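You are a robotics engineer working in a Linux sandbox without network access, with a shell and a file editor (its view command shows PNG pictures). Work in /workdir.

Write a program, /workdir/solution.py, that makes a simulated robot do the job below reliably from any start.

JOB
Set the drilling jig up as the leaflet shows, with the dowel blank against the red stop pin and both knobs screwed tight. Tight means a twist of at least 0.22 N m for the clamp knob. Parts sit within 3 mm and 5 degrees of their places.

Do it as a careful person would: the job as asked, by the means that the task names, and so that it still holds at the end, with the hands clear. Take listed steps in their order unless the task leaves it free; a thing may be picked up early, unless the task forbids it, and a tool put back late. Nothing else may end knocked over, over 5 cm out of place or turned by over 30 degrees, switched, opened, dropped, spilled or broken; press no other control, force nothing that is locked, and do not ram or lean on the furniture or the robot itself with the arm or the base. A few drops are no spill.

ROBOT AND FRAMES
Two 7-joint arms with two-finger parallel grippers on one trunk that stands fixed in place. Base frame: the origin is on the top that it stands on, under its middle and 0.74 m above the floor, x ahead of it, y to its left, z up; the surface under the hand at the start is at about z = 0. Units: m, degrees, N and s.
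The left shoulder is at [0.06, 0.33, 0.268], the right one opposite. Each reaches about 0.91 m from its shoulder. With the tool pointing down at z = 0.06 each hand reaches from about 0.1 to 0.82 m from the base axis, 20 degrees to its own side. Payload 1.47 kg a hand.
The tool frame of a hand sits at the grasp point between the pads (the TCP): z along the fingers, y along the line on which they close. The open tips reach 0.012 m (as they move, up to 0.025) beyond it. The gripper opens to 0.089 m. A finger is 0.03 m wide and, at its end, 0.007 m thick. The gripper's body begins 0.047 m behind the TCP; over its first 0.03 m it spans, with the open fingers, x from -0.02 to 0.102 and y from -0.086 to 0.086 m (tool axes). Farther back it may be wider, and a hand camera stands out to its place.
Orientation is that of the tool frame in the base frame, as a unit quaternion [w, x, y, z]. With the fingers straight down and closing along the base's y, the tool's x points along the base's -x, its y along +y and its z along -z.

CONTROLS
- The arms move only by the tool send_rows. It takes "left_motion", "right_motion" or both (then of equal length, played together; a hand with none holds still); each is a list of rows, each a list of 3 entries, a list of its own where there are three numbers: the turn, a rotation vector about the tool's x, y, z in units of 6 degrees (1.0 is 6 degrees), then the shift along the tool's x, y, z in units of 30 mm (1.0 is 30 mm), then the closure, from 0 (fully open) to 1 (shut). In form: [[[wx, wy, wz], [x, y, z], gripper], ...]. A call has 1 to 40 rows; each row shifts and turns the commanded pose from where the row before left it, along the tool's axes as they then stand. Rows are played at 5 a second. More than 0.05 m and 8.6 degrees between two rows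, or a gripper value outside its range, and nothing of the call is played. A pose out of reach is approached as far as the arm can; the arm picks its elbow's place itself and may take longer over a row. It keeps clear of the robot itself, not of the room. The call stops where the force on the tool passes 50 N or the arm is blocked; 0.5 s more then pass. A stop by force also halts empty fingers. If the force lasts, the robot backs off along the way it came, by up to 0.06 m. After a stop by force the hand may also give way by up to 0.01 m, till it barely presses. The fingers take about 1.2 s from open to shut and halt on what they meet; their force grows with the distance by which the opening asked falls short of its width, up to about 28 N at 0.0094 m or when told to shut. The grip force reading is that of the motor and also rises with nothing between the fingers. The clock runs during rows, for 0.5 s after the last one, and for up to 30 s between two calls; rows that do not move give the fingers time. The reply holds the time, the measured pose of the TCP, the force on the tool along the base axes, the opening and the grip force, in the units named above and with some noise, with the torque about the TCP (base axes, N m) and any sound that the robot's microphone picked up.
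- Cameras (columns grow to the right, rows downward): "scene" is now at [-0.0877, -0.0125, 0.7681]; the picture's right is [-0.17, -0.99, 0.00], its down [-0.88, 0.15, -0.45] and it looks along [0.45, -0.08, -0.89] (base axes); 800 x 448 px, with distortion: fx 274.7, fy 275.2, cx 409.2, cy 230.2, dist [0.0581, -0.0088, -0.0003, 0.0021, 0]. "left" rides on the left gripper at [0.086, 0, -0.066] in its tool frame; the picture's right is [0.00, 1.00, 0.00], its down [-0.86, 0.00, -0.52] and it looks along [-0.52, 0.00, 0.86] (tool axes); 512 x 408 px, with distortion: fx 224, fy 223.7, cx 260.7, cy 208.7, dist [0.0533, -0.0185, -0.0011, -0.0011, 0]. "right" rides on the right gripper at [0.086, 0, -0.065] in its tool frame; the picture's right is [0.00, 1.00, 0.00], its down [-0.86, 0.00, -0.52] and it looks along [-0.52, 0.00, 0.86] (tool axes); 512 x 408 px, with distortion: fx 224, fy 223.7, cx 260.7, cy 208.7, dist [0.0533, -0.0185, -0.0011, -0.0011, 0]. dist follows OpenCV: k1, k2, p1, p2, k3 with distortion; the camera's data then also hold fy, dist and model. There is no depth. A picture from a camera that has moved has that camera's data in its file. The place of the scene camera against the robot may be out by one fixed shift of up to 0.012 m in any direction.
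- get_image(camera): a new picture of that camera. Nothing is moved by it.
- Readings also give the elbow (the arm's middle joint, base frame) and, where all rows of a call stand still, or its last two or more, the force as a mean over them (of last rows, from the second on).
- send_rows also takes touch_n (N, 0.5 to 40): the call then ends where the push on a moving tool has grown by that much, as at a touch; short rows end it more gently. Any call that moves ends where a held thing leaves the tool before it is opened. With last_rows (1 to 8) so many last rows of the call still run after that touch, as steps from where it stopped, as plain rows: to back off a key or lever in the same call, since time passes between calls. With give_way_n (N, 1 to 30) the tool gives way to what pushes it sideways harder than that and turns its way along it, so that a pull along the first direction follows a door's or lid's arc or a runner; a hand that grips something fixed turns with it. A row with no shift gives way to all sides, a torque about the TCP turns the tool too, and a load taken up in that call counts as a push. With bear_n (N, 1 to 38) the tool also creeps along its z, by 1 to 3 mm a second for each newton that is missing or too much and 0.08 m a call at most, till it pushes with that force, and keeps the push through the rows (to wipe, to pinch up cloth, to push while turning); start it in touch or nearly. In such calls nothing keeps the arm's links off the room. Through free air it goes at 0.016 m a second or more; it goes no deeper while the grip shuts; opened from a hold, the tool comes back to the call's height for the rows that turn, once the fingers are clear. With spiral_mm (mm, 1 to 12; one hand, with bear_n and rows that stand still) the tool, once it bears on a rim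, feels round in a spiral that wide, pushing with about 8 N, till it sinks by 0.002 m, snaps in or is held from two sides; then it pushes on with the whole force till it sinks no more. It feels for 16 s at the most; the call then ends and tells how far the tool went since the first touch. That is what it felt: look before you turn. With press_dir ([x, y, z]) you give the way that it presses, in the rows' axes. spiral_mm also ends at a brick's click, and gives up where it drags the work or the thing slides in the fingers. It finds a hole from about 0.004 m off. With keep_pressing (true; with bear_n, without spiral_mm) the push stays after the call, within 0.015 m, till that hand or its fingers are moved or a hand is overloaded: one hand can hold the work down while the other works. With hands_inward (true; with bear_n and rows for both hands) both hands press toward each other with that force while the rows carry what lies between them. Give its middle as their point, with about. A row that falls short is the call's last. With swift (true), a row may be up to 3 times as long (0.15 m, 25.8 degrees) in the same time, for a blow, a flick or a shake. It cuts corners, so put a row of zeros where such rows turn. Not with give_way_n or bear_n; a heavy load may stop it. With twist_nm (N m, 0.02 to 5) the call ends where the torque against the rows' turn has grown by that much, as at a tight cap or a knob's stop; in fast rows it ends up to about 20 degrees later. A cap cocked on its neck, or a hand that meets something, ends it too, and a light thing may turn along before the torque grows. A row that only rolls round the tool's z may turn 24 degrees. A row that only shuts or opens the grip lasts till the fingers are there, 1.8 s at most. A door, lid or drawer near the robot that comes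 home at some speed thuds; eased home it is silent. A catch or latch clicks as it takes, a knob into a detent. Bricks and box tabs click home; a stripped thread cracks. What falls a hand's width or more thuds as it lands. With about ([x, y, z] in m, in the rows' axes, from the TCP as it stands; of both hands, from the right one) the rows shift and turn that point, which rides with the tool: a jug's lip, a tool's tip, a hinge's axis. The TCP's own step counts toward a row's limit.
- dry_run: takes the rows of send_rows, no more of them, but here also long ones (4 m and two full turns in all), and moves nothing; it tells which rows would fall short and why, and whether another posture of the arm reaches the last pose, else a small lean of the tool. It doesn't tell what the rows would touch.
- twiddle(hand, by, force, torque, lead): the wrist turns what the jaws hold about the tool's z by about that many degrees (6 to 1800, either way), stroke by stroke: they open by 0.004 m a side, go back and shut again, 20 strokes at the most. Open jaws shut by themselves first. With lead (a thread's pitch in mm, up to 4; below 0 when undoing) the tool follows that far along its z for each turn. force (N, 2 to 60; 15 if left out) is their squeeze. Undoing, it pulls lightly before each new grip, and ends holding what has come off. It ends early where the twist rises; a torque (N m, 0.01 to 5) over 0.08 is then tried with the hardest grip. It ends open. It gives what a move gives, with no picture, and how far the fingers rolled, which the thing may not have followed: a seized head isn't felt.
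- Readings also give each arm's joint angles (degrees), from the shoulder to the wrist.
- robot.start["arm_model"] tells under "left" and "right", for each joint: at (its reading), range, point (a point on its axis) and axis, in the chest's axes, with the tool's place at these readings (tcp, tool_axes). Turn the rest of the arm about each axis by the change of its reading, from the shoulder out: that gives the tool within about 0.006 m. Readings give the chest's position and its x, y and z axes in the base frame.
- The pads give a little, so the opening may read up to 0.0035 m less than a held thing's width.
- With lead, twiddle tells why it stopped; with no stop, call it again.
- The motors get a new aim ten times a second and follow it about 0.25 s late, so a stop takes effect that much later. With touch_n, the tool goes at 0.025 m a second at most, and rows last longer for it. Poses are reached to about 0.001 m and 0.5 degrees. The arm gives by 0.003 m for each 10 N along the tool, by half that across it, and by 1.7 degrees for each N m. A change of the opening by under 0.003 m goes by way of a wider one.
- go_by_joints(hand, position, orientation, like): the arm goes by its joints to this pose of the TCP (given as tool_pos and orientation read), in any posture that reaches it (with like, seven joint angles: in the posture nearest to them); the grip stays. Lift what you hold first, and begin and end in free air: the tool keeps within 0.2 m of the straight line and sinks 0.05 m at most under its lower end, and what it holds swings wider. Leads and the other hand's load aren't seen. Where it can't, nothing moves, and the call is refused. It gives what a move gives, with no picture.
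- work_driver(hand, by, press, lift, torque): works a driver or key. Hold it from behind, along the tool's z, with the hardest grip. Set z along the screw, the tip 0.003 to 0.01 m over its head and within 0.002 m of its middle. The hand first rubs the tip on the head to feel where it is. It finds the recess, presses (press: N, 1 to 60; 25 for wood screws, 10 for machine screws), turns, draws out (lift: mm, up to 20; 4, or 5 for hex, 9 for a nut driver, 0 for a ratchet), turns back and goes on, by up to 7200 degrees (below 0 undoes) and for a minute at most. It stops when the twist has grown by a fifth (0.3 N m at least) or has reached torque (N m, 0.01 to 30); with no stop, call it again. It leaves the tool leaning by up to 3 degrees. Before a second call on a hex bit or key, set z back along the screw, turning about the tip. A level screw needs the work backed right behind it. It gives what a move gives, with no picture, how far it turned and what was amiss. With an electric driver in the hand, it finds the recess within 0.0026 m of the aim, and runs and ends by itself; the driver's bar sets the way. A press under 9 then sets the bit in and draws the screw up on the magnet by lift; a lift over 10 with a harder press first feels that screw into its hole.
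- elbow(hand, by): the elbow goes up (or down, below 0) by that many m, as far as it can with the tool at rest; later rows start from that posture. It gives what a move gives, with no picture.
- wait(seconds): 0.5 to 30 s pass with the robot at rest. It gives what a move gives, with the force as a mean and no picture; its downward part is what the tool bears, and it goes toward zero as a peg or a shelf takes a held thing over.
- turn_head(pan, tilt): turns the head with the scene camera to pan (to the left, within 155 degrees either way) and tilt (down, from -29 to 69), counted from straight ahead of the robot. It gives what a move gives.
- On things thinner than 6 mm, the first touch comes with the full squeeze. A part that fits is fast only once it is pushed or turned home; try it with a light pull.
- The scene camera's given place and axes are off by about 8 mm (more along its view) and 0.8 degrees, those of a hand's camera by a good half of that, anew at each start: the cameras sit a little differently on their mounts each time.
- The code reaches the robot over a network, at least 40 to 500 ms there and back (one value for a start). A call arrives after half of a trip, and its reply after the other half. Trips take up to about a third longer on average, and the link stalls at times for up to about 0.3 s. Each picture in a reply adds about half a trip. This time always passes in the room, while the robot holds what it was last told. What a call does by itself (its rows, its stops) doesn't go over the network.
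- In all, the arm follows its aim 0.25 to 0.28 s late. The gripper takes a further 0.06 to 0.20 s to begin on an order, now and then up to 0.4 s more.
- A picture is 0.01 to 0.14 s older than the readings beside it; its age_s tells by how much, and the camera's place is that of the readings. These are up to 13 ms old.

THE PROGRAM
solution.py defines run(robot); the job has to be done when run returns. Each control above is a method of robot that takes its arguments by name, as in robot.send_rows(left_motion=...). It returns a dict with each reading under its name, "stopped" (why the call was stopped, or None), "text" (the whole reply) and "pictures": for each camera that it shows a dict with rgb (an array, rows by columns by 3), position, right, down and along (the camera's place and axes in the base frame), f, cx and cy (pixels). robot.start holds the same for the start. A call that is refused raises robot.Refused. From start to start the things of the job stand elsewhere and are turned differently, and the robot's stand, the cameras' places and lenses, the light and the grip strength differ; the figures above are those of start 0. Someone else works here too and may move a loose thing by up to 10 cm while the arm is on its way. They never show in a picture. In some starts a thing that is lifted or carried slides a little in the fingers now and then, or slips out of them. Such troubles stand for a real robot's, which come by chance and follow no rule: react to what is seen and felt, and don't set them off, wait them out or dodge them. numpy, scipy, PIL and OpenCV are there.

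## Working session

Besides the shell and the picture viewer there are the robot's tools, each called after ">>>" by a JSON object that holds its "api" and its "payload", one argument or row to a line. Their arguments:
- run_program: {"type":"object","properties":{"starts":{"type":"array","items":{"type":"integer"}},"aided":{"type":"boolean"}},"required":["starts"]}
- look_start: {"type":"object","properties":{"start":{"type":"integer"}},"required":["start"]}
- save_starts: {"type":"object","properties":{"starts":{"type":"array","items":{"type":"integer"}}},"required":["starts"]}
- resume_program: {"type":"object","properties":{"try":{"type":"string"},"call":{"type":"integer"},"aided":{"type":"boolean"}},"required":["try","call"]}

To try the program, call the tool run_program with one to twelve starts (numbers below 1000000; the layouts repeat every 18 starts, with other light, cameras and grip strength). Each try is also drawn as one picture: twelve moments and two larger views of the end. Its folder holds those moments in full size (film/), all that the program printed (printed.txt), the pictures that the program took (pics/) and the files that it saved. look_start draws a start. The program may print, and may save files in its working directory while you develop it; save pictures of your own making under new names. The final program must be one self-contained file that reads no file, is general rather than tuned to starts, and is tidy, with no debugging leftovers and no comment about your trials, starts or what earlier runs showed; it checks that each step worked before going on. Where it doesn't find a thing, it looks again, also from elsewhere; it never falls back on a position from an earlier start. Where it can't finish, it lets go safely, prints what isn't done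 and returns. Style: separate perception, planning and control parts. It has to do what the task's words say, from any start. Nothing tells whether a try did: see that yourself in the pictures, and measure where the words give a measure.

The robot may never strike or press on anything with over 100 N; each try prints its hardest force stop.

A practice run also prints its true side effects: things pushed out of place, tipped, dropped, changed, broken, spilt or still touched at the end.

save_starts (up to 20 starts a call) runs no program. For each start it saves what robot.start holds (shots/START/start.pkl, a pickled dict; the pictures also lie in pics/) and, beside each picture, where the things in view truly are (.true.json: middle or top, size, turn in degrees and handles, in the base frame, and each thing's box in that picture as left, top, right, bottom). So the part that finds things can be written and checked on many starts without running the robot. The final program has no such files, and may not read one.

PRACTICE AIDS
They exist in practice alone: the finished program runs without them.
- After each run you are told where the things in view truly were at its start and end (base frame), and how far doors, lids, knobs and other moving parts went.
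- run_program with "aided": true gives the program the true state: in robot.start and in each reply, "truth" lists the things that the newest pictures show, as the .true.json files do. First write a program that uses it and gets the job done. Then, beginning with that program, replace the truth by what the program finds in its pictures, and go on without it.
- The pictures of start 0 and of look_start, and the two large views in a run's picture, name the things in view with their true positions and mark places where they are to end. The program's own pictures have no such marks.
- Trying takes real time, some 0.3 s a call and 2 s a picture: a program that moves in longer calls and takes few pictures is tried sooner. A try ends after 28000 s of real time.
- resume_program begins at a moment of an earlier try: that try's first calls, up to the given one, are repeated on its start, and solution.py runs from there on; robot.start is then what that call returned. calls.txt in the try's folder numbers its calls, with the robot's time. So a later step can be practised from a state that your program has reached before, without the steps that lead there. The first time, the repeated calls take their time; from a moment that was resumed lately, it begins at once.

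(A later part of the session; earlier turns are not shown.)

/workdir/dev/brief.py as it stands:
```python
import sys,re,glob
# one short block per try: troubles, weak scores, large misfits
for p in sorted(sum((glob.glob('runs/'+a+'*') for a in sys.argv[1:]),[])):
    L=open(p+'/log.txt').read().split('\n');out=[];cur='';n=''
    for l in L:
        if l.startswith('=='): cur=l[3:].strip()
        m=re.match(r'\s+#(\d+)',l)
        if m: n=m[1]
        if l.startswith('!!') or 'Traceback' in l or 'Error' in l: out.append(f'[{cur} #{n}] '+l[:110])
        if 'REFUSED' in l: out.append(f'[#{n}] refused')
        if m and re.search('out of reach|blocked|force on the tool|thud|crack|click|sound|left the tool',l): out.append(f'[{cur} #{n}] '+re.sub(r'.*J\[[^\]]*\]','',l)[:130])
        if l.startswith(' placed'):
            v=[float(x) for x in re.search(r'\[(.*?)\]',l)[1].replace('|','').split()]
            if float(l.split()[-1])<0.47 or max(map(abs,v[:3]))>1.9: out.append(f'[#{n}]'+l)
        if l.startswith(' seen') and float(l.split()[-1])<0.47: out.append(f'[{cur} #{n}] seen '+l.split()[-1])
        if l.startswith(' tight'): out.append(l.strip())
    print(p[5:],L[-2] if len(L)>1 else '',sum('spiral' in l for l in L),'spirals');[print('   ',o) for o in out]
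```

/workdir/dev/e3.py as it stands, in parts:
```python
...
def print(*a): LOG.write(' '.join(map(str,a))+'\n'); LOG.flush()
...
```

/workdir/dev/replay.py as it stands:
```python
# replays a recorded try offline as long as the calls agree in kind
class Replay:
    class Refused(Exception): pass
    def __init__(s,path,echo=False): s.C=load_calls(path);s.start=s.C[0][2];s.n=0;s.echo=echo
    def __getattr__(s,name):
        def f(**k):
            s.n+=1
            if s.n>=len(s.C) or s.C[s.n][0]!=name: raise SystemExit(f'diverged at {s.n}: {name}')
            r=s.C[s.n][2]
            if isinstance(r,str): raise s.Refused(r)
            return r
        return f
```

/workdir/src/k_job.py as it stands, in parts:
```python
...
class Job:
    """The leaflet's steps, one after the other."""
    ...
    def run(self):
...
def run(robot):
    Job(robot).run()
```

>>> {"api": "run_program", "payload": {
  "starts": [217,219,220,222,224,225,226,227,229,230,232,233]
}}

```text
start 217: the program ran to its end; ended at 1289 s after 520 calls; force stops 0; side effects: none; picture: runs/016_start217/film.png
truly, at the start (base frame, m): grooved backer middle [0.356, 0.239, 0.015], turned -116.0 degrees; tail cradle middle [0.538, -0.382, 0.015], turned 149.0 degrees; stop pin middle [0.359, -0.236, 0.033], turned -117.0 degrees; dowel blank middle [0.47, -0.027, 0.028], turned -90.0 degrees; guide bridge middle [0.181, -0.078, 0.011], turned -100.0 degrees; drill bushing middle [0.066, -0.172, 0.016], turned 29.0 degrees; thick washer middle [0.234, -0.226, 0.004], turned -154.0 degrees; drill bushing middle [0.26, -0.325, 0.016], turned -84.0 degrees; thick washer middle [0.432, -0.188, 0.004], turned -88.0 degrees; clamp knob middle [0.445, -0.335, 0.009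], turned 17.0 degrees; clamp knob middle [0.444, -0.249, 0.009], turned -161.0 degrees; single dowel rest middle [0.47, -0.027, 0.009], turned -90.0 degrees; drilling jig leaflet middle [0.611, -0.016, 0.133], turned -91.0 degrees; pin stand middle [0.359, -0.236, 0.008], turned -117.0 degrees; thumb nut middle [0.44, 0.371, 0.009], turned -90.0 degrees; thumb nut middle [0.3, 0.371, 0.009], turned -90.0 degrees
truly, at the end (base frame, m): grooved backer middle [0.335, 0.017, 0.025], turned -90.0 degrees; tail cradle middle [0.335, -0.137, 0.025], turned 90.0 degrees; stop pin middle [0.335, 0.093, 0.039], turned -74.0 degrees; dowel blank middle [0.335, -0.04, 0.044], turned -90.0 degrees; guide bridge middle [0.334, 0.016, 0.072], turned -90.0 degrees; drill bushing middle [0.334, -0.003, 0.078], turned 104.0 degrees; thick washer middle [0.388, 0.015, 0.087], turned -124.0 degrees; drill bushing middle [0.334, 0.035, 0.078], turned -54.0 degrees; thick washer middle [0.283, 0.016, 0.087], turned -88.0 degrees; clamp knob middle [0.388, 0.016, 0.1], turned 42.0 degrees; clamp knob middle [0.282, 0.016, 0.1], turned -141.0 degrees; thumb nut middle [0.3, 0.371, 0.009], turned -90.0 degrees; small gear middle [0.37, 0.395, 0.02], turned -70.0 degrees; crank gear middle [0.276, 0.453, 0.032], turned 170.0 degrees; thumb nut middle [0.44, 0.371, 0.009], turned -90.0 degrees; small gear middle [0.37, 0.468, 0.02], turned -90.0 degrees
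the left hand fell short of its place; trying again
The jig is set up, and both knobs are tight.

start 219: the program ran to its end; ended at 1018 s after 489 calls; force stops 0; side effects: none; picture: runs/016_start219/film.png
truly, at the start (base frame, m): grooved backer middle [0.39, 0.154, 0.015], turned -80.0 degrees; tail cradle middle [0.209, -0.14, 0.015], turned -104.0 degrees; stop pin middle [0.459, -0.389, 0.033], turned -91.0 degrees; dowel blank middle [0.45, -0.148, 0.028], turned -90.0 degrees; guide bridge middle [0.211, 0.161, 0.011], turned 103.0 degrees; drill bushing middle [0.329, -0.36, 0.016], turned 48.0 degrees; thick washer middle [0.488, -0.472, 0.004], turned 105.0 degrees; drill bushing middle [0.138, -0.15, 0.016], turned -173.0 degrees; thick washer middle [0.209, -0.265, 0.004], turned 115.0 degrees; clamp knob middle [0.303, -0.494, 0.009], turned 162.0 degrees; clamp knob middle [0.583, -0.486, 0.009], turned 106.0 degrees; drilling jig leaflet middle [0.61, -0.134, 0.133], turned -91.0 degrees; single dowel rest middle [0.45, -0.148, 0.009], turned -90.0 degrees; pin stand middle [0.459, -0.39, 0.008], turned -91.0 degrees
truly, at the end (base frame, m): grooved backer middle [0.335, -0.083, 0.025], turned 90.0 degrees; tail cradle middle [0.335, -0.237, 0.025], turned -90.0 degrees; stop pin middle [0.335, -0.007, 0.039], turned -31.0 degrees; dowel blank middle [0.335, -0.14, 0.045], turned -90.0 degrees; guide bridge middle [0.335, -0.084, 0.072], turned -90.0 degrees; drill bushing middle [0.335, -0.065, 0.078], turned 93.0 degrees; thick washer middle [0.388, -0.083, 0.087], turned 165.0 degrees; drill bushing middle [0.335, -0.103, 0.078], turned -159.0 degrees; thick washer middle [0.283, -0.084, 0.087], turned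 129.0 degrees; clamp knob middle [0.282, -0.084, 0.1], turned -139.0 degrees; clamp knob middle [0.388, -0.083, 0.1], turned 145.0 degrees; thumb nut middle [0.3, 0.272, 0.009], turned -90.0 degrees; small gear middle [0.37, 0.296, 0.02], turned -70.0 degrees; crank gear middle [0.276, 0.353, 0.032], turned 170.0 degrees
the left hand missed the backer; trying again
The jig is set up, and both knobs are tight.

start 220: the program ran to its end; ended at 1083 s after 491 calls; force stops 0; side effects: none; picture: runs/016_start220/film.png
truly, at the start (base frame, m): grooved backer middle [0.169, 0.009, 0.015], turned 134.0 degrees; tail cradle middle [0.197, -0.139, 0.015], turned -101.0 degrees; stop pin middle [0.382, -0.221, 0.033], turned -80.0 degrees; dowel blank middle [0.455, -0.064, 0.028], turned -92.0 degrees; guide bridge middle [0.275, 0.238, 0.011], turned 37.0 degrees; drill bushing middle [0.569, -0.293, 0.016], turned -102.0 degrees; thick washer middle [0.31, -0.237, 0.004], turned 32.0 degrees; drill bushing middle [0.179, -0.22, 0.016], turned 7.0 degrees; thick washer middle [0.23, -0.393, 0.004], turned -86.0 degrees; clamp knob middle [0.391, -0.426, 0.009], turned -77.0 degrees; clamp knob middle [0.504, -0.309, 0.009], turned -58.0 degrees; drilling jig leaflet middle [0.613, -0.035, 0.133], turned -90.0 degrees; single dowel rest middle [0.455, -0.064, 0.009], turned -92.0 degrees; pin stand middle [0.382, -0.221, 0.008], turned -80.0 degrees
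truly, at the end (base frame, m): grooved backer middle [0.335, 0.016, 0.025], turned 90.0 degrees; tail cradle middle [0.335, -0.138, 0.025], turned -90.0 degrees; stop pin middle [0.335, 0.093, 0.039], turned -62.0 degrees; dowel blank middle [0.335, -0.041, 0.044], turned -90.0 degrees; guide bridge middle [0.335, 0.016, 0.072], turned 90.0 degrees; drill bushing middle [0.335, -0.002, 0.078], turned -87.0 degrees; thick washer middle [0.283, 0.016, 0.087], turned 47.0 degrees; drill bushing middle [0.335, 0.035, 0.078], turned 37.0 degrees; thick washer middle [0.389, 0.016, 0.087], turned -146.0 degrees; clamp knob middle [0.388, 0.016, 0.1], turned -139.0 degrees; clamp knob middle [0.282, 0.016, 0.1], turned -17.0 degrees; thumb nut middle [0.3, 0.371, 0.009], turned -90.0 degrees; small gear middle [0.37, 0.395, 0.02], turned -70.0 degrees; crank gear middle [0.276, 0.453, 0.032], turned 170.0 degrees
the clamp knob slipped out of the right hand; trying again
The jig is set up, and both knobs are tight.

start 222: the program ran to its end; ended at 1131 s after 522 calls; force stops 0; side effects: none; picture: runs/016_start222/film.png
truly, at the start (base frame, m): grooved backer middle [0.447, 0.202, 0.015], turned -108.0 degrees; tail cradle middle [0.464, -0.418, 0.015], turned 78.0 degrees; stop pin middle [0.368, -0.316, 0.033], turned -116.0 degrees; dowel blank middle [0.471, -0.01, 0.028], turned -94.0 degrees; guide bridge middle [0.243, 0.235, 0.011], turned 44.0 degrees; drill bushing middle [0.229, 0.054, 0.016], turned 19.0 degrees; thick washer middle [0.469, -0.21, 0.004], turned -134.0 degrees; drill bushing middle [0.263, -0.231, 0.016], turned -158.0 degrees; thick washer middle [0.261, -0.293, 0.004], turned -2.0 degrees; clamp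 knob middle [0.361, -0.216, 0.009], turned 98.0 degrees; clamp knob middle [0.587, -0.299, 0.009], turned 155.0 degrees; drilling jig leaflet middle [0.617, -0.032, 0.133], turned -90.0 degrees; single dowel rest middle [0.471, -0.01, 0.009], turned -94.0 degrees; pin stand middle [0.368, -0.316, 0.008], turned -116.0 degrees
truly, at the end (base frame, m): grooved backer middle [0.335, 0.017, 0.025], turned -90.0 degrees; tail cradle middle [0.335, -0.137, 0.025], turned 90.0 degrees; stop pin middle [0.335, 0.093, 0.039], turned -67.0 degrees; dowel blank middle [0.335, -0.04, 0.044], turned -90.0 degrees; guide bridge middle [0.335, 0.017, 0.072], turned 90.0 degrees; drill bushing middle [0.335, -0.002, 0.078], turned -27.0 degrees; thick washer middle [0.282, 0.017, 0.087], turned -90.0 degrees; drill bushing middle [0.334, 0.036, 0.078], turned -126.0 degrees; thick washer middle [0.389, 0.016, 0.087], turned 28.0 degrees; clamp knob middle [0.282, 0.016, 0.1], turned 69.0 degrees; clamp knob middle [0.388, 0.016, 0.1], turned -94.0 degrees; thumb nut middle [0.3, 0.371, 0.009], turned -90.0 degrees; small gear middle [0.37, 0.395, 0.02], turned -70.0 degrees; crank gear middle [0.276, 0.453, 0.032], turned 170.0 degrees; thumb nut middle [0.44, 0.371, 0.009], turned -90.0 degrees; small gear middle [0.37, 0.468, 0.02], turned -90.0 degrees
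The jig is set up, and both knobs are tight.

start 224: the program ran to its end; ended at 1219 s after 546 calls; force stops 0; side effects: none; picture: runs/016_start224/film.png
truly, at the start (base frame, m): grooved backer middle [0.397, 0.109, 0.015], turned 119.0 degrees; tail cradle middle [0.177, -0.403, 0.015], turned 172.0 degrees; stop pin middle [0.451, -0.383, 0.033], turned -112.0 degrees; dowel blank middle [0.448, -0.153, 0.028], turned -89.0 degrees; guide bridge middle [0.127, -0.114, 0.011], turned 116.0 degrees; drill bushing middle [0.224, -0.219, 0.016], turned 135.0 degrees; thick washer middle [0.19, -0.346, 0.004], turned 84.0 degrees; thick washer middle [0.164, -0.222, 0.004], turned 91.0 degrees; clamp knob middle [0.346, -0.519, 0.009], turned -51.0 degrees; clamp knob middle [0.419, -0.448, 0.009], turned 145.0 degrees; drilling jig leaflet middle [0.617, -0.132, 0.133], turned -90.0 degrees; single dowel rest middle [0.448, -0.153, 0.009], turned -89.0 degrees; pin stand middle [0.451, -0.383, 0.008], turned -112.0 degrees; thumb nut middle [0.44, 0.272, 0.009], turned -90.0 degrees
truly, at the end (base frame, m): grooved backer middle [0.335, -0.084, 0.025], turned 90.0 degrees; tail cradle middle [0.335, -0.238, 0.025], turned -90.0 degrees; stop pin middle [0.335, -0.007, 0.039], turned -55.0 degrees; dowel blank middle [0.335, -0.14, 0.044], turned -90.0 degrees; guide bridge middle [0.334, -0.084, 0.072], turned -90.0 degrees; drill bushing middle [0.334, -0.065, 0.078], turned 150.0 degrees; thick washer middle [0.389, -0.084, 0.087], turned 90.0 degrees; drill bushing middle [0.334, -0.103, 0.078], turned -124.0 degrees; thick washer middle [0.281, -0.083, 0.087], turned 106.0 degrees; clamp knob middle [0.388, -0.083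, 0.1], turned -137.0 degrees; clamp knob middle [0.282, -0.084, 0.1], turned 175.0 degrees; thumb nut middle [0.3, 0.272, 0.009], turned -90.0 degrees; small gear middle [0.37, 0.296, 0.02], turned -70.0 degrees; crank gear middle [0.276, 0.353, 0.032], turned 170.0 degrees
the right hand missed the tail cradle; trying again
the washer slipped out of the left hand; trying again
there is no room for the right arm; trying again
there is no room for the right arm; trying again
there is no room for the right arm; trying again
there is no room for the right arm; trying again
there is no room for the right arm; trying again
there is no room for the right arm; trying again
there is no room for the right arm; trying again
there is no room for the right arm; trying again
The jig is set up, and both knobs are tight.

start 225: the program ran to its end; ended at 1077 s after 510 calls; force stops 0; side effects: none; picture: runs/016_start225/film.png
truly, at the start (base frame, m): grooved backer middle [0.44, 0.242, 0.015], turned -159.0 degrees; tail cradle middle [0.195, -0.189, 0.015], turned 134.0 degrees; stop pin middle [0.466, -0.269, 0.033], turned -70.0 degrees; dowel blank middle [0.465, 0.013, 0.028], turned -94.0 degrees; guide bridge middle [0.127, 0.132, 0.011], turned -135.0 degrees; drill bushing middle [0.18, -0.052, 0.016], turned -137.0 degrees; thick washer middle [0.163, -0.27, 0.004], turned 74.0 degrees; drill bushing middle [0.201, 0.011, 0.016], turned -3.0 degrees; thick washer middle [0.233, -0.073, 0.004], turned 1.0 degrees; clamp knob middle [0.261, -0.22, 0.009], turned 106.0 degrees; clamp knob middle [0.34, -0.422, 0.009], turned 126.0 degrees; pin stand middle [0.466, -0.269, 0.008], turned -70.0 degrees; single dowel rest middle [0.465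, 0.013, 0.009], turned -94.0 degrees; drilling jig leaflet middle [0.617, -0.032, 0.133], turned -90.0 degrees
truly, at the end (base frame, m): grooved backer middle [0.335, 0.017, 0.025], turned 90.0 degrees; tail cradle middle [0.335, -0.138, 0.025], turned 90.0 degrees; stop pin middle [0.335, 0.093, 0.039], turned -25.0 degrees; dowel blank middle [0.335, -0.04, 0.045], turned 90.0 degrees; guide bridge middle [0.335, 0.016, 0.072], turned -90.0 degrees; drill bushing middle [0.334, 0.035, 0.078], turned -107.0 degrees; thick washer middle [0.389, 0.017, 0.087], turned 28.0 degrees; drill bushing middle [0.335, -0.003, 0.078], turned -18.0 degrees; thick washer middle [0.283, 0.016, 0.087], turned 13.0 degrees; clamp knob middle [0.282, 0.016, 0.1], turned 84.0 degrees; clamp knob middle [0.388, 0.016, 0.1], turned 162.0 degrees; thumb nut middle [0.3, 0.371, 0.009], turned -90.0 degrees; small gear middle [0.37, 0.395, 0.02], turned -70.0 degrees; crank gear middle [0.276, 0.453, 0.032], turned 170.0 degrees; thumb nut middle [0.44, 0.371, 0.009], turned -90.0 degrees; small gear middle [0.37, 0.468, 0.02], turned -90.0 degrees
the washer slipped out of the left hand; trying again
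The jig is set up, and both knobs are tight.

start 226: the program ran to its end; ended at 1184 s after 491 calls; force stops 0; side effects: none; picture: runs/016_start226/film.png
truly, at the start (base frame, m): grooved backer middle [0.409, 0.256, 0.015], turned -74.0 degrees; tail cradle middle [0.227, -0.232, 0.015], turned 144.0 degrees; stop pin middle [0.456, -0.286, 0.033], turned -122.0 degrees; dowel blank middle [0.468, -0.002, 0.028], turned -91.0 degrees; guide bridge middle [0.188, 0.193, 0.011], turned -43.0 degrees; drill bushing middle [0.199, 0.044, 0.016], turned -107.0 degrees; thick washer middle [0.33, -0.275, 0.004], turned 108.0 degrees; drill bushing middle [0.387, -0.263, 0.016], turned 15.0 degrees; thick washer middle [0.214, -0.087, 0.004], turned 155.0 degrees; clamp knob middle [0.446, -0.423, 0.009], turned -71.0 degrees; clamp knob middle [0.52, -0.38, 0.009], turned -123.0 degrees; pin stand middle [0.456, -0.286, 0.008], turned -122.0 degrees; single dowel rest middle [0.468, -0.002, 0.009], turned -91.0 degrees; drilling jig leaflet middle [0.617, -0.032, 0.133], turned -90.0 degrees
truly, at the end (base frame, m): grooved backer middle [0.335, 0.017, 0.025], turned -90.0 degrees; tail cradle middle [0.335, -0.137, 0.025], turned 90.0 degrees; stop pin middle [0.335, 0.093, 0.039], turned -78.0 degrees; dowel blank middle [0.335, -0.04, 0.044], turned -90.0 degrees; guide bridge middle [0.336, 0.016, 0.072], turned -90.0 degrees; drill bushing middle [0.335, -0.003, 0.078], turned -116.0 degrees; thick washer middle [0.388, 0.016, 0.087], turned 123.0 degrees; drill bushing middle [0.336, 0.036, 0.078], turned 60.0 degrees; thick washer middle [0.282, 0.016, 0.087], turned 170.0 degrees; clamp knob middle [0.388, 0.016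, 0.1], turned -80.0 degrees; clamp knob middle [0.282, 0.016, 0.1], turned -90.0 degrees; thumb nut middle [0.3, 0.371, 0.009], turned -90.0 degrees; small gear middle [0.37, 0.395, 0.02], turned -70.0 degrees; crank gear middle [0.276, 0.453, 0.032], turned 170.0 degrees; thumb nut middle [0.44, 0.371, 0.009], turned -90.0 degrees; small gear middle [0.37, 0.468, 0.02], turned -90.0 degrees
the drill bushing slipped out of the right hand; trying again
The jig is set up, and both knobs are tight.

start 227: the program ran to its end; ended at 1124 s after 500 calls; force stops 0; side effects: none; picture: runs/016_start227/film.png
truly, at the start (base frame, m): grooved backer middle [0.436, 0.205, 0.015], turned 59.0 degrees; tail cradle middle [0.2, -0.013, 0.015], turned -166.0 degrees; stop pin middle [0.359, -0.265, 0.033], turned -103.0 degrees; dowel blank middle [0.467, -0.01, 0.028], turned -89.0 degrees; guide bridge middle [0.284, 0.21, 0.011], turned 59.0 degrees; drill bushing middle [0.289, -0.226, 0.016], turned -127.0 degrees; thick washer middle [0.184, -0.105, 0.004], turned -139.0 degrees; drill bushing middle [0.21, -0.196, 0.016], turned 133.0 degrees; thick washer middle [0.488, -0.217, 0.004], turned -80.0 degrees; clamp knob middle [0.315, -0.359, 0.009], turned 148.0 degrees; clamp knob middle [0.549, -0.339, 0.009], turned 71.0 degrees; pin stand middle [0.359, -0.265, 0.008], turned -103.0 degrees; drilling jig leaflet middle [0.617, -0.032, 0.133], turned -90.0 degrees; single dowel rest middle [0.467, -0.01, 0.009], turned -89.0 degrees
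truly, at the end (base frame, m): grooved backer middle [0.335, 0.017, 0.025], turned 90.0 degrees; tail cradle middle [0.335, -0.137, 0.025], turned -90.0 degrees; stop pin middle [0.335, 0.093, 0.039], turned -70.0 degrees; dowel blank middle [0.335, -0.04, 0.045], turned 90.0 degrees; guide bridge middle [0.334, 0.016, 0.072], turned 90.0 degrees; drill bushing middle [0.334, 0.035, 0.078], turned -112.0 degrees; thick washer middle [0.388, 0.016, 0.087], turned -109.0 degrees; drill bushing middle [0.334, -0.003, 0.078], turned 149.0 degrees; thick washer middle [0.282, 0.017, 0.087], turned -34.0 degrees; clamp knob middle [0.388, 0.016, 0.1], turned 175.0 degrees; clamp knob middle [0.282, 0.016, 0.1], turned 113.0 degrees; thumb nut middle [0.3, 0.371, 0.009], turned -90.0 degrees; small gear middle [0.37, 0.395, 0.02], turned -70.0 degrees; crank gear middle [0.276, 0.453, 0.032], turned 170.0 degrees; thumb nut middle [0.44, 0.371, 0.009], turned -90.0 degrees; small gear middle [0.37, 0.468, 0.02], turned -90.0 degrees
The jig is set up, and both knobs are tight.

start 229: the program ran to its end; ended at 922 s after 387 calls; force stops 0; side effects: none; picture: runs/016_start229/film.png
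truly, at the start (base frame, m): grooved backer middle [0.436, -0.032, 0.015], turned -81.0 degrees; tail cradle middle [0.272, -0.69, 0.015], turned 170.0 degrees; stop pin middle [0.356, -0.564, 0.033], turned -104.0 degrees; dowel blank middle [0.356, -0.341, 0.028], turned -89.0 degrees; guide bridge middle [0.146, -0.052, 0.011], turned 102.0 degrees; drill bushing middle [0.108, -0.476, 0.016], turned 162.0 degrees; thick washer middle [0.046, -0.584, 0.004], turned -168.0 degrees; drill bushing middle [0.106, -0.229, 0.016], turned -18.0 degrees; thick washer middle [0.365, -0.657, 0.004], turned 82.0 degrees; clamp knob middle [0.214, -0.616, 0.009], turned -128.0 degrees; clamp knob middle [0.382, -0.723, 0.009], turned 151.0 degrees; thumb nut middle [0.34, 0.072, 0.009], turned -90.0 degrees; small gear middle [0.27, 0.096, 0.02], turned -70.0 degrees; thumb nut middle [0.2, 0.072, 0.009], turned -90.0 degrees; small gear middle [0.34, 0.143, 0.02], turned -50.0 degrees; small gear middle [0.27, 0.168, 0.02], turned -90.0 degrees
truly, at the end (base frame, m): grooved backer middle [0.235, -0.283, 0.025], turned -90.0 degrees; tail cradle middle [0.235, -0.438, 0.025], turned 90.0 degrees; stop pin middle [0.235, -0.207, 0.039], turned 89.0 degrees; dowel blank middle [0.235, -0.34, 0.044], turned 90.0 degrees; guide bridge middle [0.236, -0.284, 0.072], turned 90.0 degrees; drill bushing middle [0.236, -0.303, 0.078], turned 148.0 degrees; thick washer middle [0.183, -0.284, 0.087], turned -169.0 degrees; drill bushing middle [0.236, -0.265, 0.078], turned -3.0 degrees; thick washer middle [0.289, -0.283, 0.087], turned 142.0 degrees; clamp knob middle [0.214, -0.616, 0.009], turned -128.0 degrees; clamp knob middle [0.382, -0.723, 0.009], turned 151.0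 degrees; rope twister leaflet middle [0.517, 0.328, 0.133], turned -90.0 degrees; small gear middle [0.27, 0.168, 0.02], turned -90.0 degrees; axle cap middle [0.375, 0.264, 0.008], turned -90.0 degrees; axle cap middle [0.375, 0.212, 0.008], turned -90.0 degrees; small gear middle [0.34, 0.143, 0.02], turned -50.0 degrees
the tail cradle slipped out of the right hand; trying again
no hand can take the clamp knob to its place; trying again
no hand can take the clamp knob to its place; trying again
no hand can take the clamp knob to its place; trying again
no hand can take the clamp knob to its place; trying again
no hand can take the clamp knob to its place; trying again
no hand can take the clamp knob to its place; trying again
Giving up: too many tries came to nothing.
Not done: clamp knob, clamp knob.

start 230: the program did not end by itself; ended at 122 s after 64 calls; force stops 0; side effects: none; picture: runs/016_start230/film.png
truly, at the start (base frame, m): grooved backer middle [0.414, 0.172, 0.015], turned 24.0 degrees; tail cradle middle [0.229, -0.134, 0.015], turned 26.0 degrees; stop pin middle [0.478, -0.189, 0.033], turned -97.0 degrees; dowel blank middle [0.465, -0.018, 0.028], turned -95.0 degrees; guide bridge middle [0.172, 0.103, 0.011], turned -74.0 degrees; drill bushing middle [0.302, -0.238, 0.016], turned 64.0 degrees; thick washer middle [0.128, -0.018, 0.004], turned -100.0 degrees; drill bushing middle [0.176, -0.017, 0.016], turned -22.0 degrees; thick washer middle [0.487, -0.354, 0.004], turned 148.0 degrees; clamp knob middle [0.406, -0.267, 0.009], turned -48.0 degrees; clamp knob middle [0.472, -0.281, 0.009], turned 104.0 degrees; pin stand middle [0.478, -0.189, 0.008], turned -97.0 degrees; single dowel rest middle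 [0.465, -0.018, 0.009], turned -95.0 degrees; drilling jig leaflet middle [0.613, -0.028, 0.133], turned -90.0 degrees
truly, at the end (base frame, m): grooved backer middle [0.408, 0.179, 0.015], turned 37.0 degrees; tail cradle middle [0.229, -0.134, 0.015], turned 26.0 degrees; stop pin middle [0.478, -0.189, 0.033], turned -97.0 degrees; dowel blank middle [0.465, -0.018, 0.028], turned -95.0 degrees; guide bridge middle [0.172, 0.103, 0.011], turned -74.0 degrees; drill bushing middle [0.302, -0.238, 0.016], turned 64.0 degrees; thick washer middle [0.128, -0.018, 0.004], turned -100.0 degrees; drill bushing middle [0.176, -0.017, 0.016], turned -22.0 degrees; thick washer middle [0.487, -0.354, 0.004], turned 148.0 degrees; clamp knob middle [0.406, -0.267, 0.009], turned -48.0 degrees; clamp knob middle [0.472, -0.281, 0.009], turned 104.0 degrees; thumb nut middle [0.44, 0.372, 0.009], turned -90.0 degrees; small gear middle [0.37, 0.396, 0.02], turned -70.0 degrees; thumb nut middle [0.3, 0.372, 0.009], turned -90.0 degrees; single dowel rest middle [0.465, -0.018, 0.009], turned -95.0 degrees; drilling jig leaflet middle [0.613, -0.028, 0.133], turned -90.0 degrees
the backer slipped out of the left hand; trying again

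start 232: the program ran to its end; ended at 1130 s after 534 calls; force stops 0; side effects: none; picture: runs/016_start232/film.png
truly, at the start (base frame, m): grooved backer middle [0.508, 0.271, 0.015], turned -150.0 degrees; tail cradle middle [0.14, -0.158, 0.015], turned -85.0 degrees; stop pin middle [0.445, -0.217, 0.033], turned -77.0 degrees; dowel blank middle [0.471, -0.023, 0.028], turned -91.0 degrees; guide bridge middle [0.141, 0.085, 0.011], turned 171.0 degrees; drill bushing middle [0.315, -0.279, 0.016], turned 97.0 degrees; thick washer middle [0.16, -0.245, 0.004], turned 2.0 degrees; drill bushing middle [0.221, -0.109, 0.016], turned -78.0 degrees; clamp knob middle [0.362, -0.23, 0.009], turned 1.0 degrees; clamp knob middle [0.432, -0.283, 0.009], turned -8.0 degrees; drilling jig leaflet middle [0.614, -0.023, 0.133], turned -91.0 degrees; single dowel rest middle [0.471, -0.023, 0.009], turned -91.0 degrees; pin stand middle [0.444, -0.217, 0.008], turned -77.0 degrees
truly, at the end (base frame, m): grooved backer middle [0.335, 0.017, 0.025], turned 90.0 degrees; tail cradle middle [0.335, -0.137, 0.025], turned -90.0 degrees; stop pin middle [0.335, 0.093, 0.039], turned -32.0 degrees; dowel blank middle [0.335, -0.04, 0.044], turned -90.0 degrees; guide bridge middle [0.335, 0.017, 0.072], turned 90.0 degrees; drill bushing middle [0.335, 0.036, 0.078], turned 112.0 degrees; thick washer middle [0.282, 0.017, 0.087], turned 32.0 degrees; drill bushing middle [0.335, -0.002, 0.078], turned 8.0 degrees; thick washer middle [0.389, 0.017, 0.087], turned -169.0 degrees; clamp knob middle [0.388, 0.016, 0.1], turned -3.0 degrees; clamp knob middle [0.282, 0.016, 0.1], turned -21.0 degrees; thumb nut middle [0.3, 0.371, 0.009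], turned -90.0 degrees; small gear middle [0.37, 0.395, 0.02], turned -70.0 degrees; crank gear middle [0.276, 0.453, 0.032], turned 170.0 degrees; thumb nut middle [0.44, 0.371, 0.009], turned -90.0 degrees; small gear middle [0.37, 0.468, 0.02], turned -90.0 degrees
the left hand missed the drill bushing; trying again
the left hand fell short of its place; trying again
the clamp knob slipped out of the left hand; trying again
The jig is set up, and both knobs are tight.

start 233: the program ran to its end; ended at 1128 s after 495 calls; force stops 0; side effects: none; picture: runs/016_start233/film.png
truly, at the start (base frame, m): grooved backer middle [0.546, 0.141, 0.015], turned -143.0 degrees; tail cradle middle [0.32, -0.402, 0.015], turned -150.0 degrees; stop pin middle [0.468, -0.341, 0.033], turned -104.0 degrees; dowel blank middle [0.478, -0.083, 0.028], turned -92.0 degrees; guide bridge middle [0.206, 0.125, 0.011], turned 85.0 degrees; drill bushing middle [0.232, -0.216, 0.016], turned 109.0 degrees; thick washer middle [0.376, -0.343, 0.004], turned 92.0 degrees; drill bushing middle [0.418, -0.517, 0.016], turned -56.0 degrees; thick washer middle [0.456, -0.246, 0.004], turned -11.0 degrees; clamp knob middle [0.287, -0.52, 0.009], turned 70.0 degrees; clamp knob middle [0.512, -0.458, 0.009], turned 100.0 degrees; pin stand middle [0.468, -0.341, 0.008], turned -104.0 degrees; single dowel rest middle [0.478, -0.083, 0.009], turned -92.0 degrees; drilling jig leaflet middle [0.617, -0.132, 0.133], turned -90.0 degrees
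truly, at the end (base frame, m): grooved backer middle [0.335, -0.083, 0.025], turned 90.0 degrees; tail cradle middle [0.335, -0.238, 0.025], turned -90.0 degrees; stop pin middle [0.335, -0.007, 0.039], turned -55.0 degrees; dowel blank middle [0.335, -0.14, 0.045], turned -90.0 degrees; guide bridge middle [0.335, -0.084, 0.072], turned -90.0 degrees; drill bushing middle [0.335, -0.103, 0.078], turned 82.0 degrees; thick washer middle [0.282, -0.083, 0.087], turned 137.0 degrees; drill bushing middle [0.335, -0.065, 0.078], turned 20.0 degrees; thick washer middle [0.388, -0.084, 0.087], turned 19.0 degrees; clamp knob middle [0.388, -0.084, 0.1], turned 115.0 degrees; clamp knob middle [0.282, -0.084, 0.1], turned 130.0 degrees; thumb nut middle [0.3, 0.271, 0.009], turned -90.0 degrees; small gear middle [0.37, 0.295, 0.02], turned -70.0 degrees; crank gear middle [0.276, 0.353, 0.032], turned 170.0 degrees
the right hand missed the drill bushing; trying again
The jig is set up, and both knobs are tight.
```

```bash
cd /workdir; python3 dev/brief.py 016 | grep -v refused | cut -c1-200; tail -12 runs/016_start230/log.txt | cut -c1-250; cat runs/016_start230/printed.txt | tail -5; ls runs/016_start230
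```

```text
016_start217 real s 1628 cpu 123 11 spirals
    [192 drill bushing #215]  n5  left hand out of reach, approached as far as the arm can: row 2 (row 2: the arm would meet the other arm; short by 0.007 m an
    [192 drill bushing #216]  n4  left hand out of reach, approached as far as the arm can: row 1 (row 1: the arm would meet the other arm; short by 0.006 m an
    [192 drill bushing #224] !! the left hand fell short of its place
    tight after 5.66 turns
    tight after 5.71 turns
016_start219 real s 1399 cpu 130 6 spirals
    [53 backer #61] !! the left hand missed the backer
    tight after 5.67 turns
    tight after 5.69 turns
016_start220 real s 1444 cpu 124 4 spirals
    [71 tail cradle #75] seen 0.45
    tight after 5.66 turns
    [374 clamp knob #396]  n7  row 5: the held thing left the tool
    [374 clamp knob #396] !! the clamp knob slipped out of the right hand
    tight after 6.0 turns
016_start222 real s 1530 cpu 128 11 spirals
    tight after 5.7 turns
    tight after 5.68 turns
016_start224 real s 1575 cpu 177 9 spirals
    [73 tail cradle #85] !! the right hand missed the tail cradle
    [253 washer #263]  n14  row 14: the held thing left the tool
    [253 washer #263] !! the washer slipped out of the left hand
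    [281 washer #281] !! there is no room for the right arm
    [281 washer #281] !! there is no room for the right arm
    [281 washer #281] !! there is no room for the right arm
    [281 washer #281] !! there is no room for the right arm
    [281 washer #281] !! there is no room for the right arm
    [281 washer #281] !! there is no room for the right arm
    [281 washer #281] !! there is no room for the right arm
    [281 washer #281] !! there is no room for the right arm
    tight after 5.72 turns
    tight after 5.71 turns
016_start225 real s 1461 cpu 133 9 spirals
    [71 tail cradle #75] seen 0.38
    [#89] placed tail cradle [0.6 0.4 -0.3 | -0.2 -0.3 0.1] 0.43
    [197 washer #205] !! the washer slipped out of the left hand
    [197 washer #206]  n4  row 1: the held thing left the tool
    tight after 5.71 turns
    tight after 5.71 turns
016_start226 real s 1548 cpu 141 6 spirals
    [#137] placed dowel blank [-2.1 -0.5 -1.1 | -0.3 -0.9 -0.1] 0.82
    [173 drill bushing #181]  n14  row 11: the held thing left the tool
    [173 drill bushing #181] !! the drill bushing slipped out of the right hand
    tight after 5.71 turns
    tight after 5.67 turns
016_start227 real s 1502 cpu 118 10 spirals
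    tight after 5.66 turns
    tight after 5.67 turns
016_start229 real s 1396 cpu 275 6 spirals
    [94 tail cradle #117]  n25 {touch_n: 4} row 11: the held thing left the tool
    [94 tail cradle #117] !! the tail cradle slipped out of the right hand
    [#127] placed tail cradle [-0.4 1.1 -1.1 | 0.0 -0.9 -0.3] 0.05
    [347 clamp knob #347] !! no hand can take the clamp knob to its place
    [355 clamp knob #355] !! no hand can take the clamp knob to its place
    [361 clamp knob #361] !! no hand can take the clamp knob to its place
    [367 clamp knob #367] !! no hand can take the clamp knob to its place
    [373 clamp knob #373] !! no hand can take the clamp knob to its place
    [379 clamp knob #379] !! no hand can take the clamp knob to its place
016_start230   #64 get_i L  0 spirals
    [52 backer #59]  n14  row 12: the held thing left the tool
    [52 backer #59] !! the backer slipped out of the left hand
016_start232 real s 1473 cpu 144 5 spirals
    [74 tail cradle #80] seen 0.43
    [183 drill bushing #191] !! the left hand missed the drill bushing
    [266 clamp knob #312] !! the left hand fell short of its place
    [312 clamp knob #337]  n7  row 6: the held thing left the tool
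    [312 clamp knob #337] !! the clamp knob slipped out of the left hand
    tight after 5.99 turns
    tight after 5.67 turns
016_start233 real s 1427 cpu 127 7 spirals
    [154 drill bushing #163] !! the right hand missed the drill bushing
    tight after 5.71 turns
    tight after 5.67 turns
  #56 send_ L t107 [414.7 172.0 101.4 | -66.6 0.0 179.8] gap88.7 F[0.3 1.1 -0.4] M[0.02 -0.01 0.02] J[31 -3 -7 144 0 40 -42] n4 
  #57 send_ L t112 [414.2 171.8 23.0 | -66.5 0.1 179.8] gap88.7 F[1.1 0.0 0.0] M[0.0 0.03 -0.02] J[31 9 -6 146 3 25 -44] n21 {touch_n: 5}
  #58 send_ L t113 [414.2 171.8 23.2 | -66.5 0.0 179.8] gap84.1 F[0.2 -0.2 -0.3] M[0.01 0.0 -0.01] J[31 9 -6 146 3 25 -44] n2 
  #59 send_ L t116 [413.9 172.3 94.7 | -66.5 -0.2 180.0] gap68.7 F[-0.9 -0.2 0.5] M[-0.01 0.0 -0.01] J[30 -3 -6 144 0 38 -42] n14  row 12: the held thing left the tool
!! the backer slipped out of the left hand
  #60 send_ L t117 [414.6 172.1 100.5 | -66.5 -0.1 179.9] gap68.7 F[-0.4 -1.1 0.2] M[0.02 0.01 0.02] J[30 -3 -6 144 0 39 -42] n4 
== 60 backer
  #61 send_ L cpu1 t120 [414.5 172.1 100.4 | -66.5 -0.1 179.9] gap88.6 F[-0.6 0.5 0.6] M[-0.01 0.0 0.01] J[30 -3 -6 144 0 39 -42] n2 
 go left [409.8 186.5 200.0 | -74.0 -0.0 -180.0] [ 22. -16.   0. 138.   0.  58. -52.] route 1
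  #62 go_by L t121 [410.2 186.3 200.0 | -73.9 -0.2 180.0] gap88.6 F[0.1 -0.3 0.5] M[0.0 0.01 -0.02] J[22 -16 0 138 0 58 -52] 
  #63 send_ L t122 [410.3 186.2 199.7 | -73.9 0.0 179.8] gap88.6 F[-0.2 0.1 -0.7] M[-0.05 0.0 0.01] J[22 -16 0 138 0 58 -52] n2 
  #64 get_i L 
the backer slipped out of the left hand; trying again
calls.pkl
calls.txt
film
film.png
log.txt
pics
printed.txt
solution.py
state_52.pkl
state_60.pkl
```

```bash
cd /workdir; free -m; tail -4 runs/016_start230/calls.txt | cut -c1-200; dmesg 2>/dev/null | tail -5; cat /sys/fs/cgroup/memory.max /sys/fs/cgroup/memory.peak /sys/fs/cgroup/memory.events 2>/dev/null; df -h /workdir | tail -1; du -sh runs; cat > tmp/r3.py <<'EOF'
exec(open('dev/env.py').read());exec(open('dev/replay.py').read())
import resource
restore=lambda j:False
checkpoint=lambda j:0
def dbg(*a):
    if a[0].strip() not in('option','sighting'): print(resource.getrusage(0).ru_maxrss//1024,'MB',*a)
job=Job(Replay(sys.argv[1]))
try: job.run()
except SystemExit as e: print(e)
EOF
timeout 500 python3 tmp/r3.py runs/016_start230 | cut -c1-120 | tail -32
```

```text
               total        used        free      shared  buff/cache   available
Mem:            3984         341        3421          13         446        3643
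Swap:              0           0           0
61 119.9 s send_rows
62 121.1 s go_by_joints
63 122.1 s send_rows
64 122.2 s get_image
/dev/vda        252G  2.8G   79G   4% /
1.4G	runs
487 MB  go right [247.1 -300.1 300.0 | 0.0 0.0 180.0] [ -5. -61.   8. 148.   7.  92.  -1.] route 1
487 MB  go right [247.1 -30.1 300.0 | 0.0 0.0 -180.0] [  8. -34.  39. 128.  21.  80.  38.] route 1
487 MB    handeye [ 0.399  2.143 -1.782] [ 0.143 -0.235  0.186] [334.9 -30.0 0.0 | -90.1 0.0 0.0]
487 MB    joint [ 0.164 -0.159 -0.261] [-0.049 -0.026  0.013] [334.9 -29.8 0.0 | -90.1 0.0 0.0] [0.73, 0.69, 0.76, 0.75,
487 MB    wall [-476. -476. -474. -478. -478.]
487 MB  go right [306.1 -373.4 340.0 | -10.0 0.0 180.0] [-10. -45.  -0. 135.   0.  89.   0.] route 1
487 MB  go left [297.0 220.2 300.0 | 0.0 0.0 180.0] [ 25. -44.  -0. 141.  -0.  82.  25.] route 1
487 MB  go left [467.0 220.2 300.0 | 0.0 -0.0 180.0] [ 15. -11.   0. 117.   0.  74.  15.] route 1
487 MB  go left [334.9 32.2 300.0 | 90.0 -0.0 -180.0] [ 47. -14.  -0. 120.  -0.  74. 137.] route 1
487 MB  go left [327.1 -51.2 170.0 | 70.0 -0.0 180.0] [ 55.   3.  -0. 123.   0.  54. 125.] route 1
487 MB  go left [313.5 -22.1 170.0 | -20.0 0.0 180.0] [ 54.  -3.  -0. 130.  -0.  53.  34.] route 1
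487 MB  go left [342.7 -8.5 170.0 | -110.0 -0.0 -180.0] [ 50.  -1.   0. 129.   0.  53. -60.] route 1
487 MB    handeye [ 2.371 -0.326 -2.453] [-0.177 -0.342  0.428] [334.9 -29.8 0.0 | -90.1 0.0 0.0]
487 MB    joint [-0.396 -0.2   -0.08 ] [-0.044  0.053  0.007] [334.9 -29.8 0.0 | -90.1 0.0 0.0] [0.66, 0.65, 0.59, 0.65,
487 MB    leaflets ['[519.8 -28.6  0.81', '[524.6 632.4  0.67', '[251.0 937.4  0.01']
487 MB  found backer [414.0 171.9 -0.0 | 23.7 -0.0 0.0] 0.70 [473.5 66.5 0.0 | 86.8 -0.0 -0.0] 0.26 [468.1 8.0 0.0 | 81.
487 MB  found tail cradle [229.1 -133.4 0.0 | 25.5 0.0 0.0] 0.71 [203.1 -140.7 -0.0 | 133.2 -0.0 -0.0] 0.21 [251.1 -146.
487 MB  found stop pin [477.8 -188.7 4.0 | 0.0 -0.0 0.0] 0.61 [554.5 484.4 4.0 | 0.0 -0.0 -0.0] 0.32 [273.2 408.3 4.0 | 
487 MB  found dowel blank [464.9 -17.3 12.0 | 84.8 0.0 -0.0] 0.75 [461.8 -51.1 12.0 | 84.8 0.0 -0.0] 0.56 [459.6 -73.9 1
487 MB  found guide bridge [172.7 103.4 -0.0 | 106.2 -0.0 0.0] 0.76 [186.3 121.3 0.0 | 178.9 0.0 0.0] 0.15 [226.1 94.8 -
487 MB  found drill bushing [301.3 -237.5 -0.0 | 0.0 0.0 0.0] 0.68 [176.1 -17.2 0.0 | 0.0 -0.0 0.0] 0.64 [41.1 32.7 0.0 
487 MB  found washer [127.8 -18.0 -0.0 | 0.0 0.0 0.0] 0.80 [486.5 -353.9 -0.0 | 0.0 -0.0 -0.0] 0.71 [181.5 -20.5 -0.0 | 
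487 MB  found clamp knob [471.4 -281.0 -0.0 | 44.0 0.0 -0.0] 0.74 [405.4 -266.5 -0.0 | 13.5 0.0 -0.0] 0.71 [485.9 -344.7
487 MB == 0 backer
945 MB  go left [414.0 171.9 101.2 | -66.3 0.0 -180.0] [ 24.  -4.   0. 144.   0.  39. -42.] route 1
945 MB  seen [414.3 172.3 -0.0 | -156.5 -0.0 -0.0] [-0.4 -0.2 -0.0 | -0.1 -0.0 -0.0] 0.73
the backer slipped out of the left hand; trying again
945 MB !! the backer slipped out of the left hand
945 MB == 0 backer
945 MB  go left [409.8 186.5 200.0 | -74.0 -0.0 -180.0] [ 22. -16.   0. 138.   0.  58. -52.] route 1
945 MB  go left [400.7 165.8 200.0 | 26.0 0.0 180.0] [ 26. -16.   0. 138.   0.  58.  52.] route 1
diverged at 65: go_by_joints
```

```bash
cd /workdir; sed -n '/^== 347/,/^== 361/p' runs/016_start229/log.txt | cut -c1-160 | head -60;  grep -n "found clamp\|wall\|leaflets" runs/016_start229/log.txt | cut -c1-200
```

```text
== 347 clamp knob
   option right 0 0 True 1.2 None
   option right 30 0 True 1.3 None
   option right 0 0 True 1.2 None
   option right 30 0 True 1.2 None
   option right 0 0 True 1.3 None
   option right 30 0 True 1.3 None
   option right 0 0 True 1.1 None
   option right 30 0 True 1.0 None
   option right 0 0 True 1.4 None
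   option right 30 0 True 1.4 None
   option right 0 0 True 1.5 None
   option right 30 0 True 1.5 None
   option right 0 0 True 1.4 None
   option right 30 0 True 1.4 None
!! no hand can take the clamp knob to its place
== 347 clamp knob
  #348 send_ R cpu8 t733 [288.7 -283.9 149.9 | -0.1 0.0 -179.8] gap88.8 F[0.1 0.0 0.1] M[0.0 -0.01 -0.01] J[11 -46 0 168 0 59 11] n2 
 go right [219.2 -601.6 200.0 | -111.7 0.0 180.0] [-60. -29.   0. 149.   0.  60.  52.] route 1
  #349 go_by R t735 [308.8 -442.3 178.5 | -56.1 0.4 -180.0] gap88.8 F[0.6 0.0 -0.3] M[-0.01 -0.01 -0.03] J[-24 -37 0 158 0 60 32] 
  #350 go_by R t737 [219.1 -602.0 200.1 | -111.8 0.2 180.0] gap88.8 F[0.5 0.0 0.0] M[-0.02 -0.01 -0.01] J[-60 -29 0 149 0 60 52] 
  #351 send_ R t738 [219.1 -602.0 200.1 | -111.8 0.2 180.0] gap88.8 F[0.5 -0.5 0.1] M[0.02 0.0 0.0] J[-60 -29 0 149 0 60 52] n2 
  #352 get_i R 
 go right [199.4 -612.3 200.0 | -11.7 0.0 180.0] [-64. -29.  -0. 149.  -0.  60. -52.] route 1
  #353 go_by R cpu1 t742 [199.3 -612.1 199.8 | -11.6 -0.1 -179.9] gap88.8 F[-0.6 0.1 -0.2] M[0.03 0.03 0.03] J[-62 -29 -1 149 -1 60 -52] 
  #354 send_ R t743 [199.3 -612.1 199.9 | -11.6 -0.1 -179.9] gap88.8 F[0.6 0.3 0.0] M[0.02 -0.02 -0.01] J[-62 -29 -1 149 -1 60 -52] n2 
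  #355 get_i R 
 spot clamp knob [213.9 -615.3 0.0 | -7.3 0.0 0.0] 0.77 118 [368.4 -754.5 16.7 | 75.1 90.0 0.0] 0.36 6 [213.4 -614.6 17.6 | -130.3 -0.0 180.0] 0.61 43
== 355 clamp knob
   option right 0 0 True 0.5 None
   option right 30 0 True 0.6 None
   option right 0 0 True 0.7 None
   option right 30 0 True 0.7 None
   option right 0 0 True 0.6 None
   option right 30 0 True 0.5 None
   option right 0 0 True 0.7 None
   option right 30 0 True 0.7 None
   option right 0 0 True 0.7 None
   option right 30 0 True 0.6 None
   option right 0 0 True 0.6 None
   option right 30 0 True 0.6 None
   option right 0 0 True 0.8 None
   option right 30 0 True 0.8 None
!! no hand can take the clamp knob to its place
== 355 clamp knob
 go right [219.4 -601.6 200.0 | -111.6 -0.0 -180.0] [-60. -29.   0. 149.   0.  60.  52.] route 1
  #356 go_by R cpu20 t766 [219.2 -601.9 200.0 | -111.8 -0.1 179.9] gap88.8 F[0.5 1.2 -0.5] M[0.0 0.0 -0.01] J[-61 -29 1 149 0 60 52] 
  #357 send_ R t767 [219.1 -602.0 199.9 | -111.6 -0.1 179.9] gap88.8 F[0.1 -0.1 0.4] M[-0.02 0.01 0.01] J[-61 -29 1 149 0 60 52] n2 
  #358 get_i R 
 go right [199.5 -612.4 200.0 | -11.6 0.0 180.0] [-64. -29.  -0. 149.   0.  60. -52.] route 1
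  #359 go_by R cpu1 t772 [199.1 -612.7 199.5 | -11.7 -0.1 -179.9] gap88.8 F[-0.1 0.0 -0.2] M[-0.01 0.0 0.02] J[-62 -29 -2 149 -1 60 -51] 
  #360 send_ R t773 [199.1 -612.6 199.4 | -11.7 -0.1 -179.9] gap88.8 F[-0.3 -0.2 -1.1] M[0.0 0.0 0.01] J[-62 -29 -2 149 -1 60 -51] n2 
  #361 get_i R 
 spot clamp knob [213.9 -615.5 0.0 | 51.1 0.0 0.0] 0.78 119 [397.6 -733.5 16.7 | 151.4 90.0 0.0] 0.35 3 [213.6 -614.6 17.6 | 173.5 -0.0 180.0] 0.64 46
== 361 clamp knob
5:   leaflets ['[425.2 324.8  0.83', '[412.5 -344.4 0.68', '[619.7 728.0  0.16']
6:   wall [-782.]
56:   wall [-774. -776. -778.]
105:   leaflets ['[414.6 -340.0 0.82', '[420.3 326.4  0.49', '[665.0 -712.8 0.21']
113: found clamp knob [213.8 -615.3 0.0 | -9.8 0.0 -0.0] 0.71 [381.7 -723.3 0.0 | 29.4 -0.0 0.0] 0.60 [471.6 118.7 0.0 | 75.9 0.0 0.0] 0.27
```

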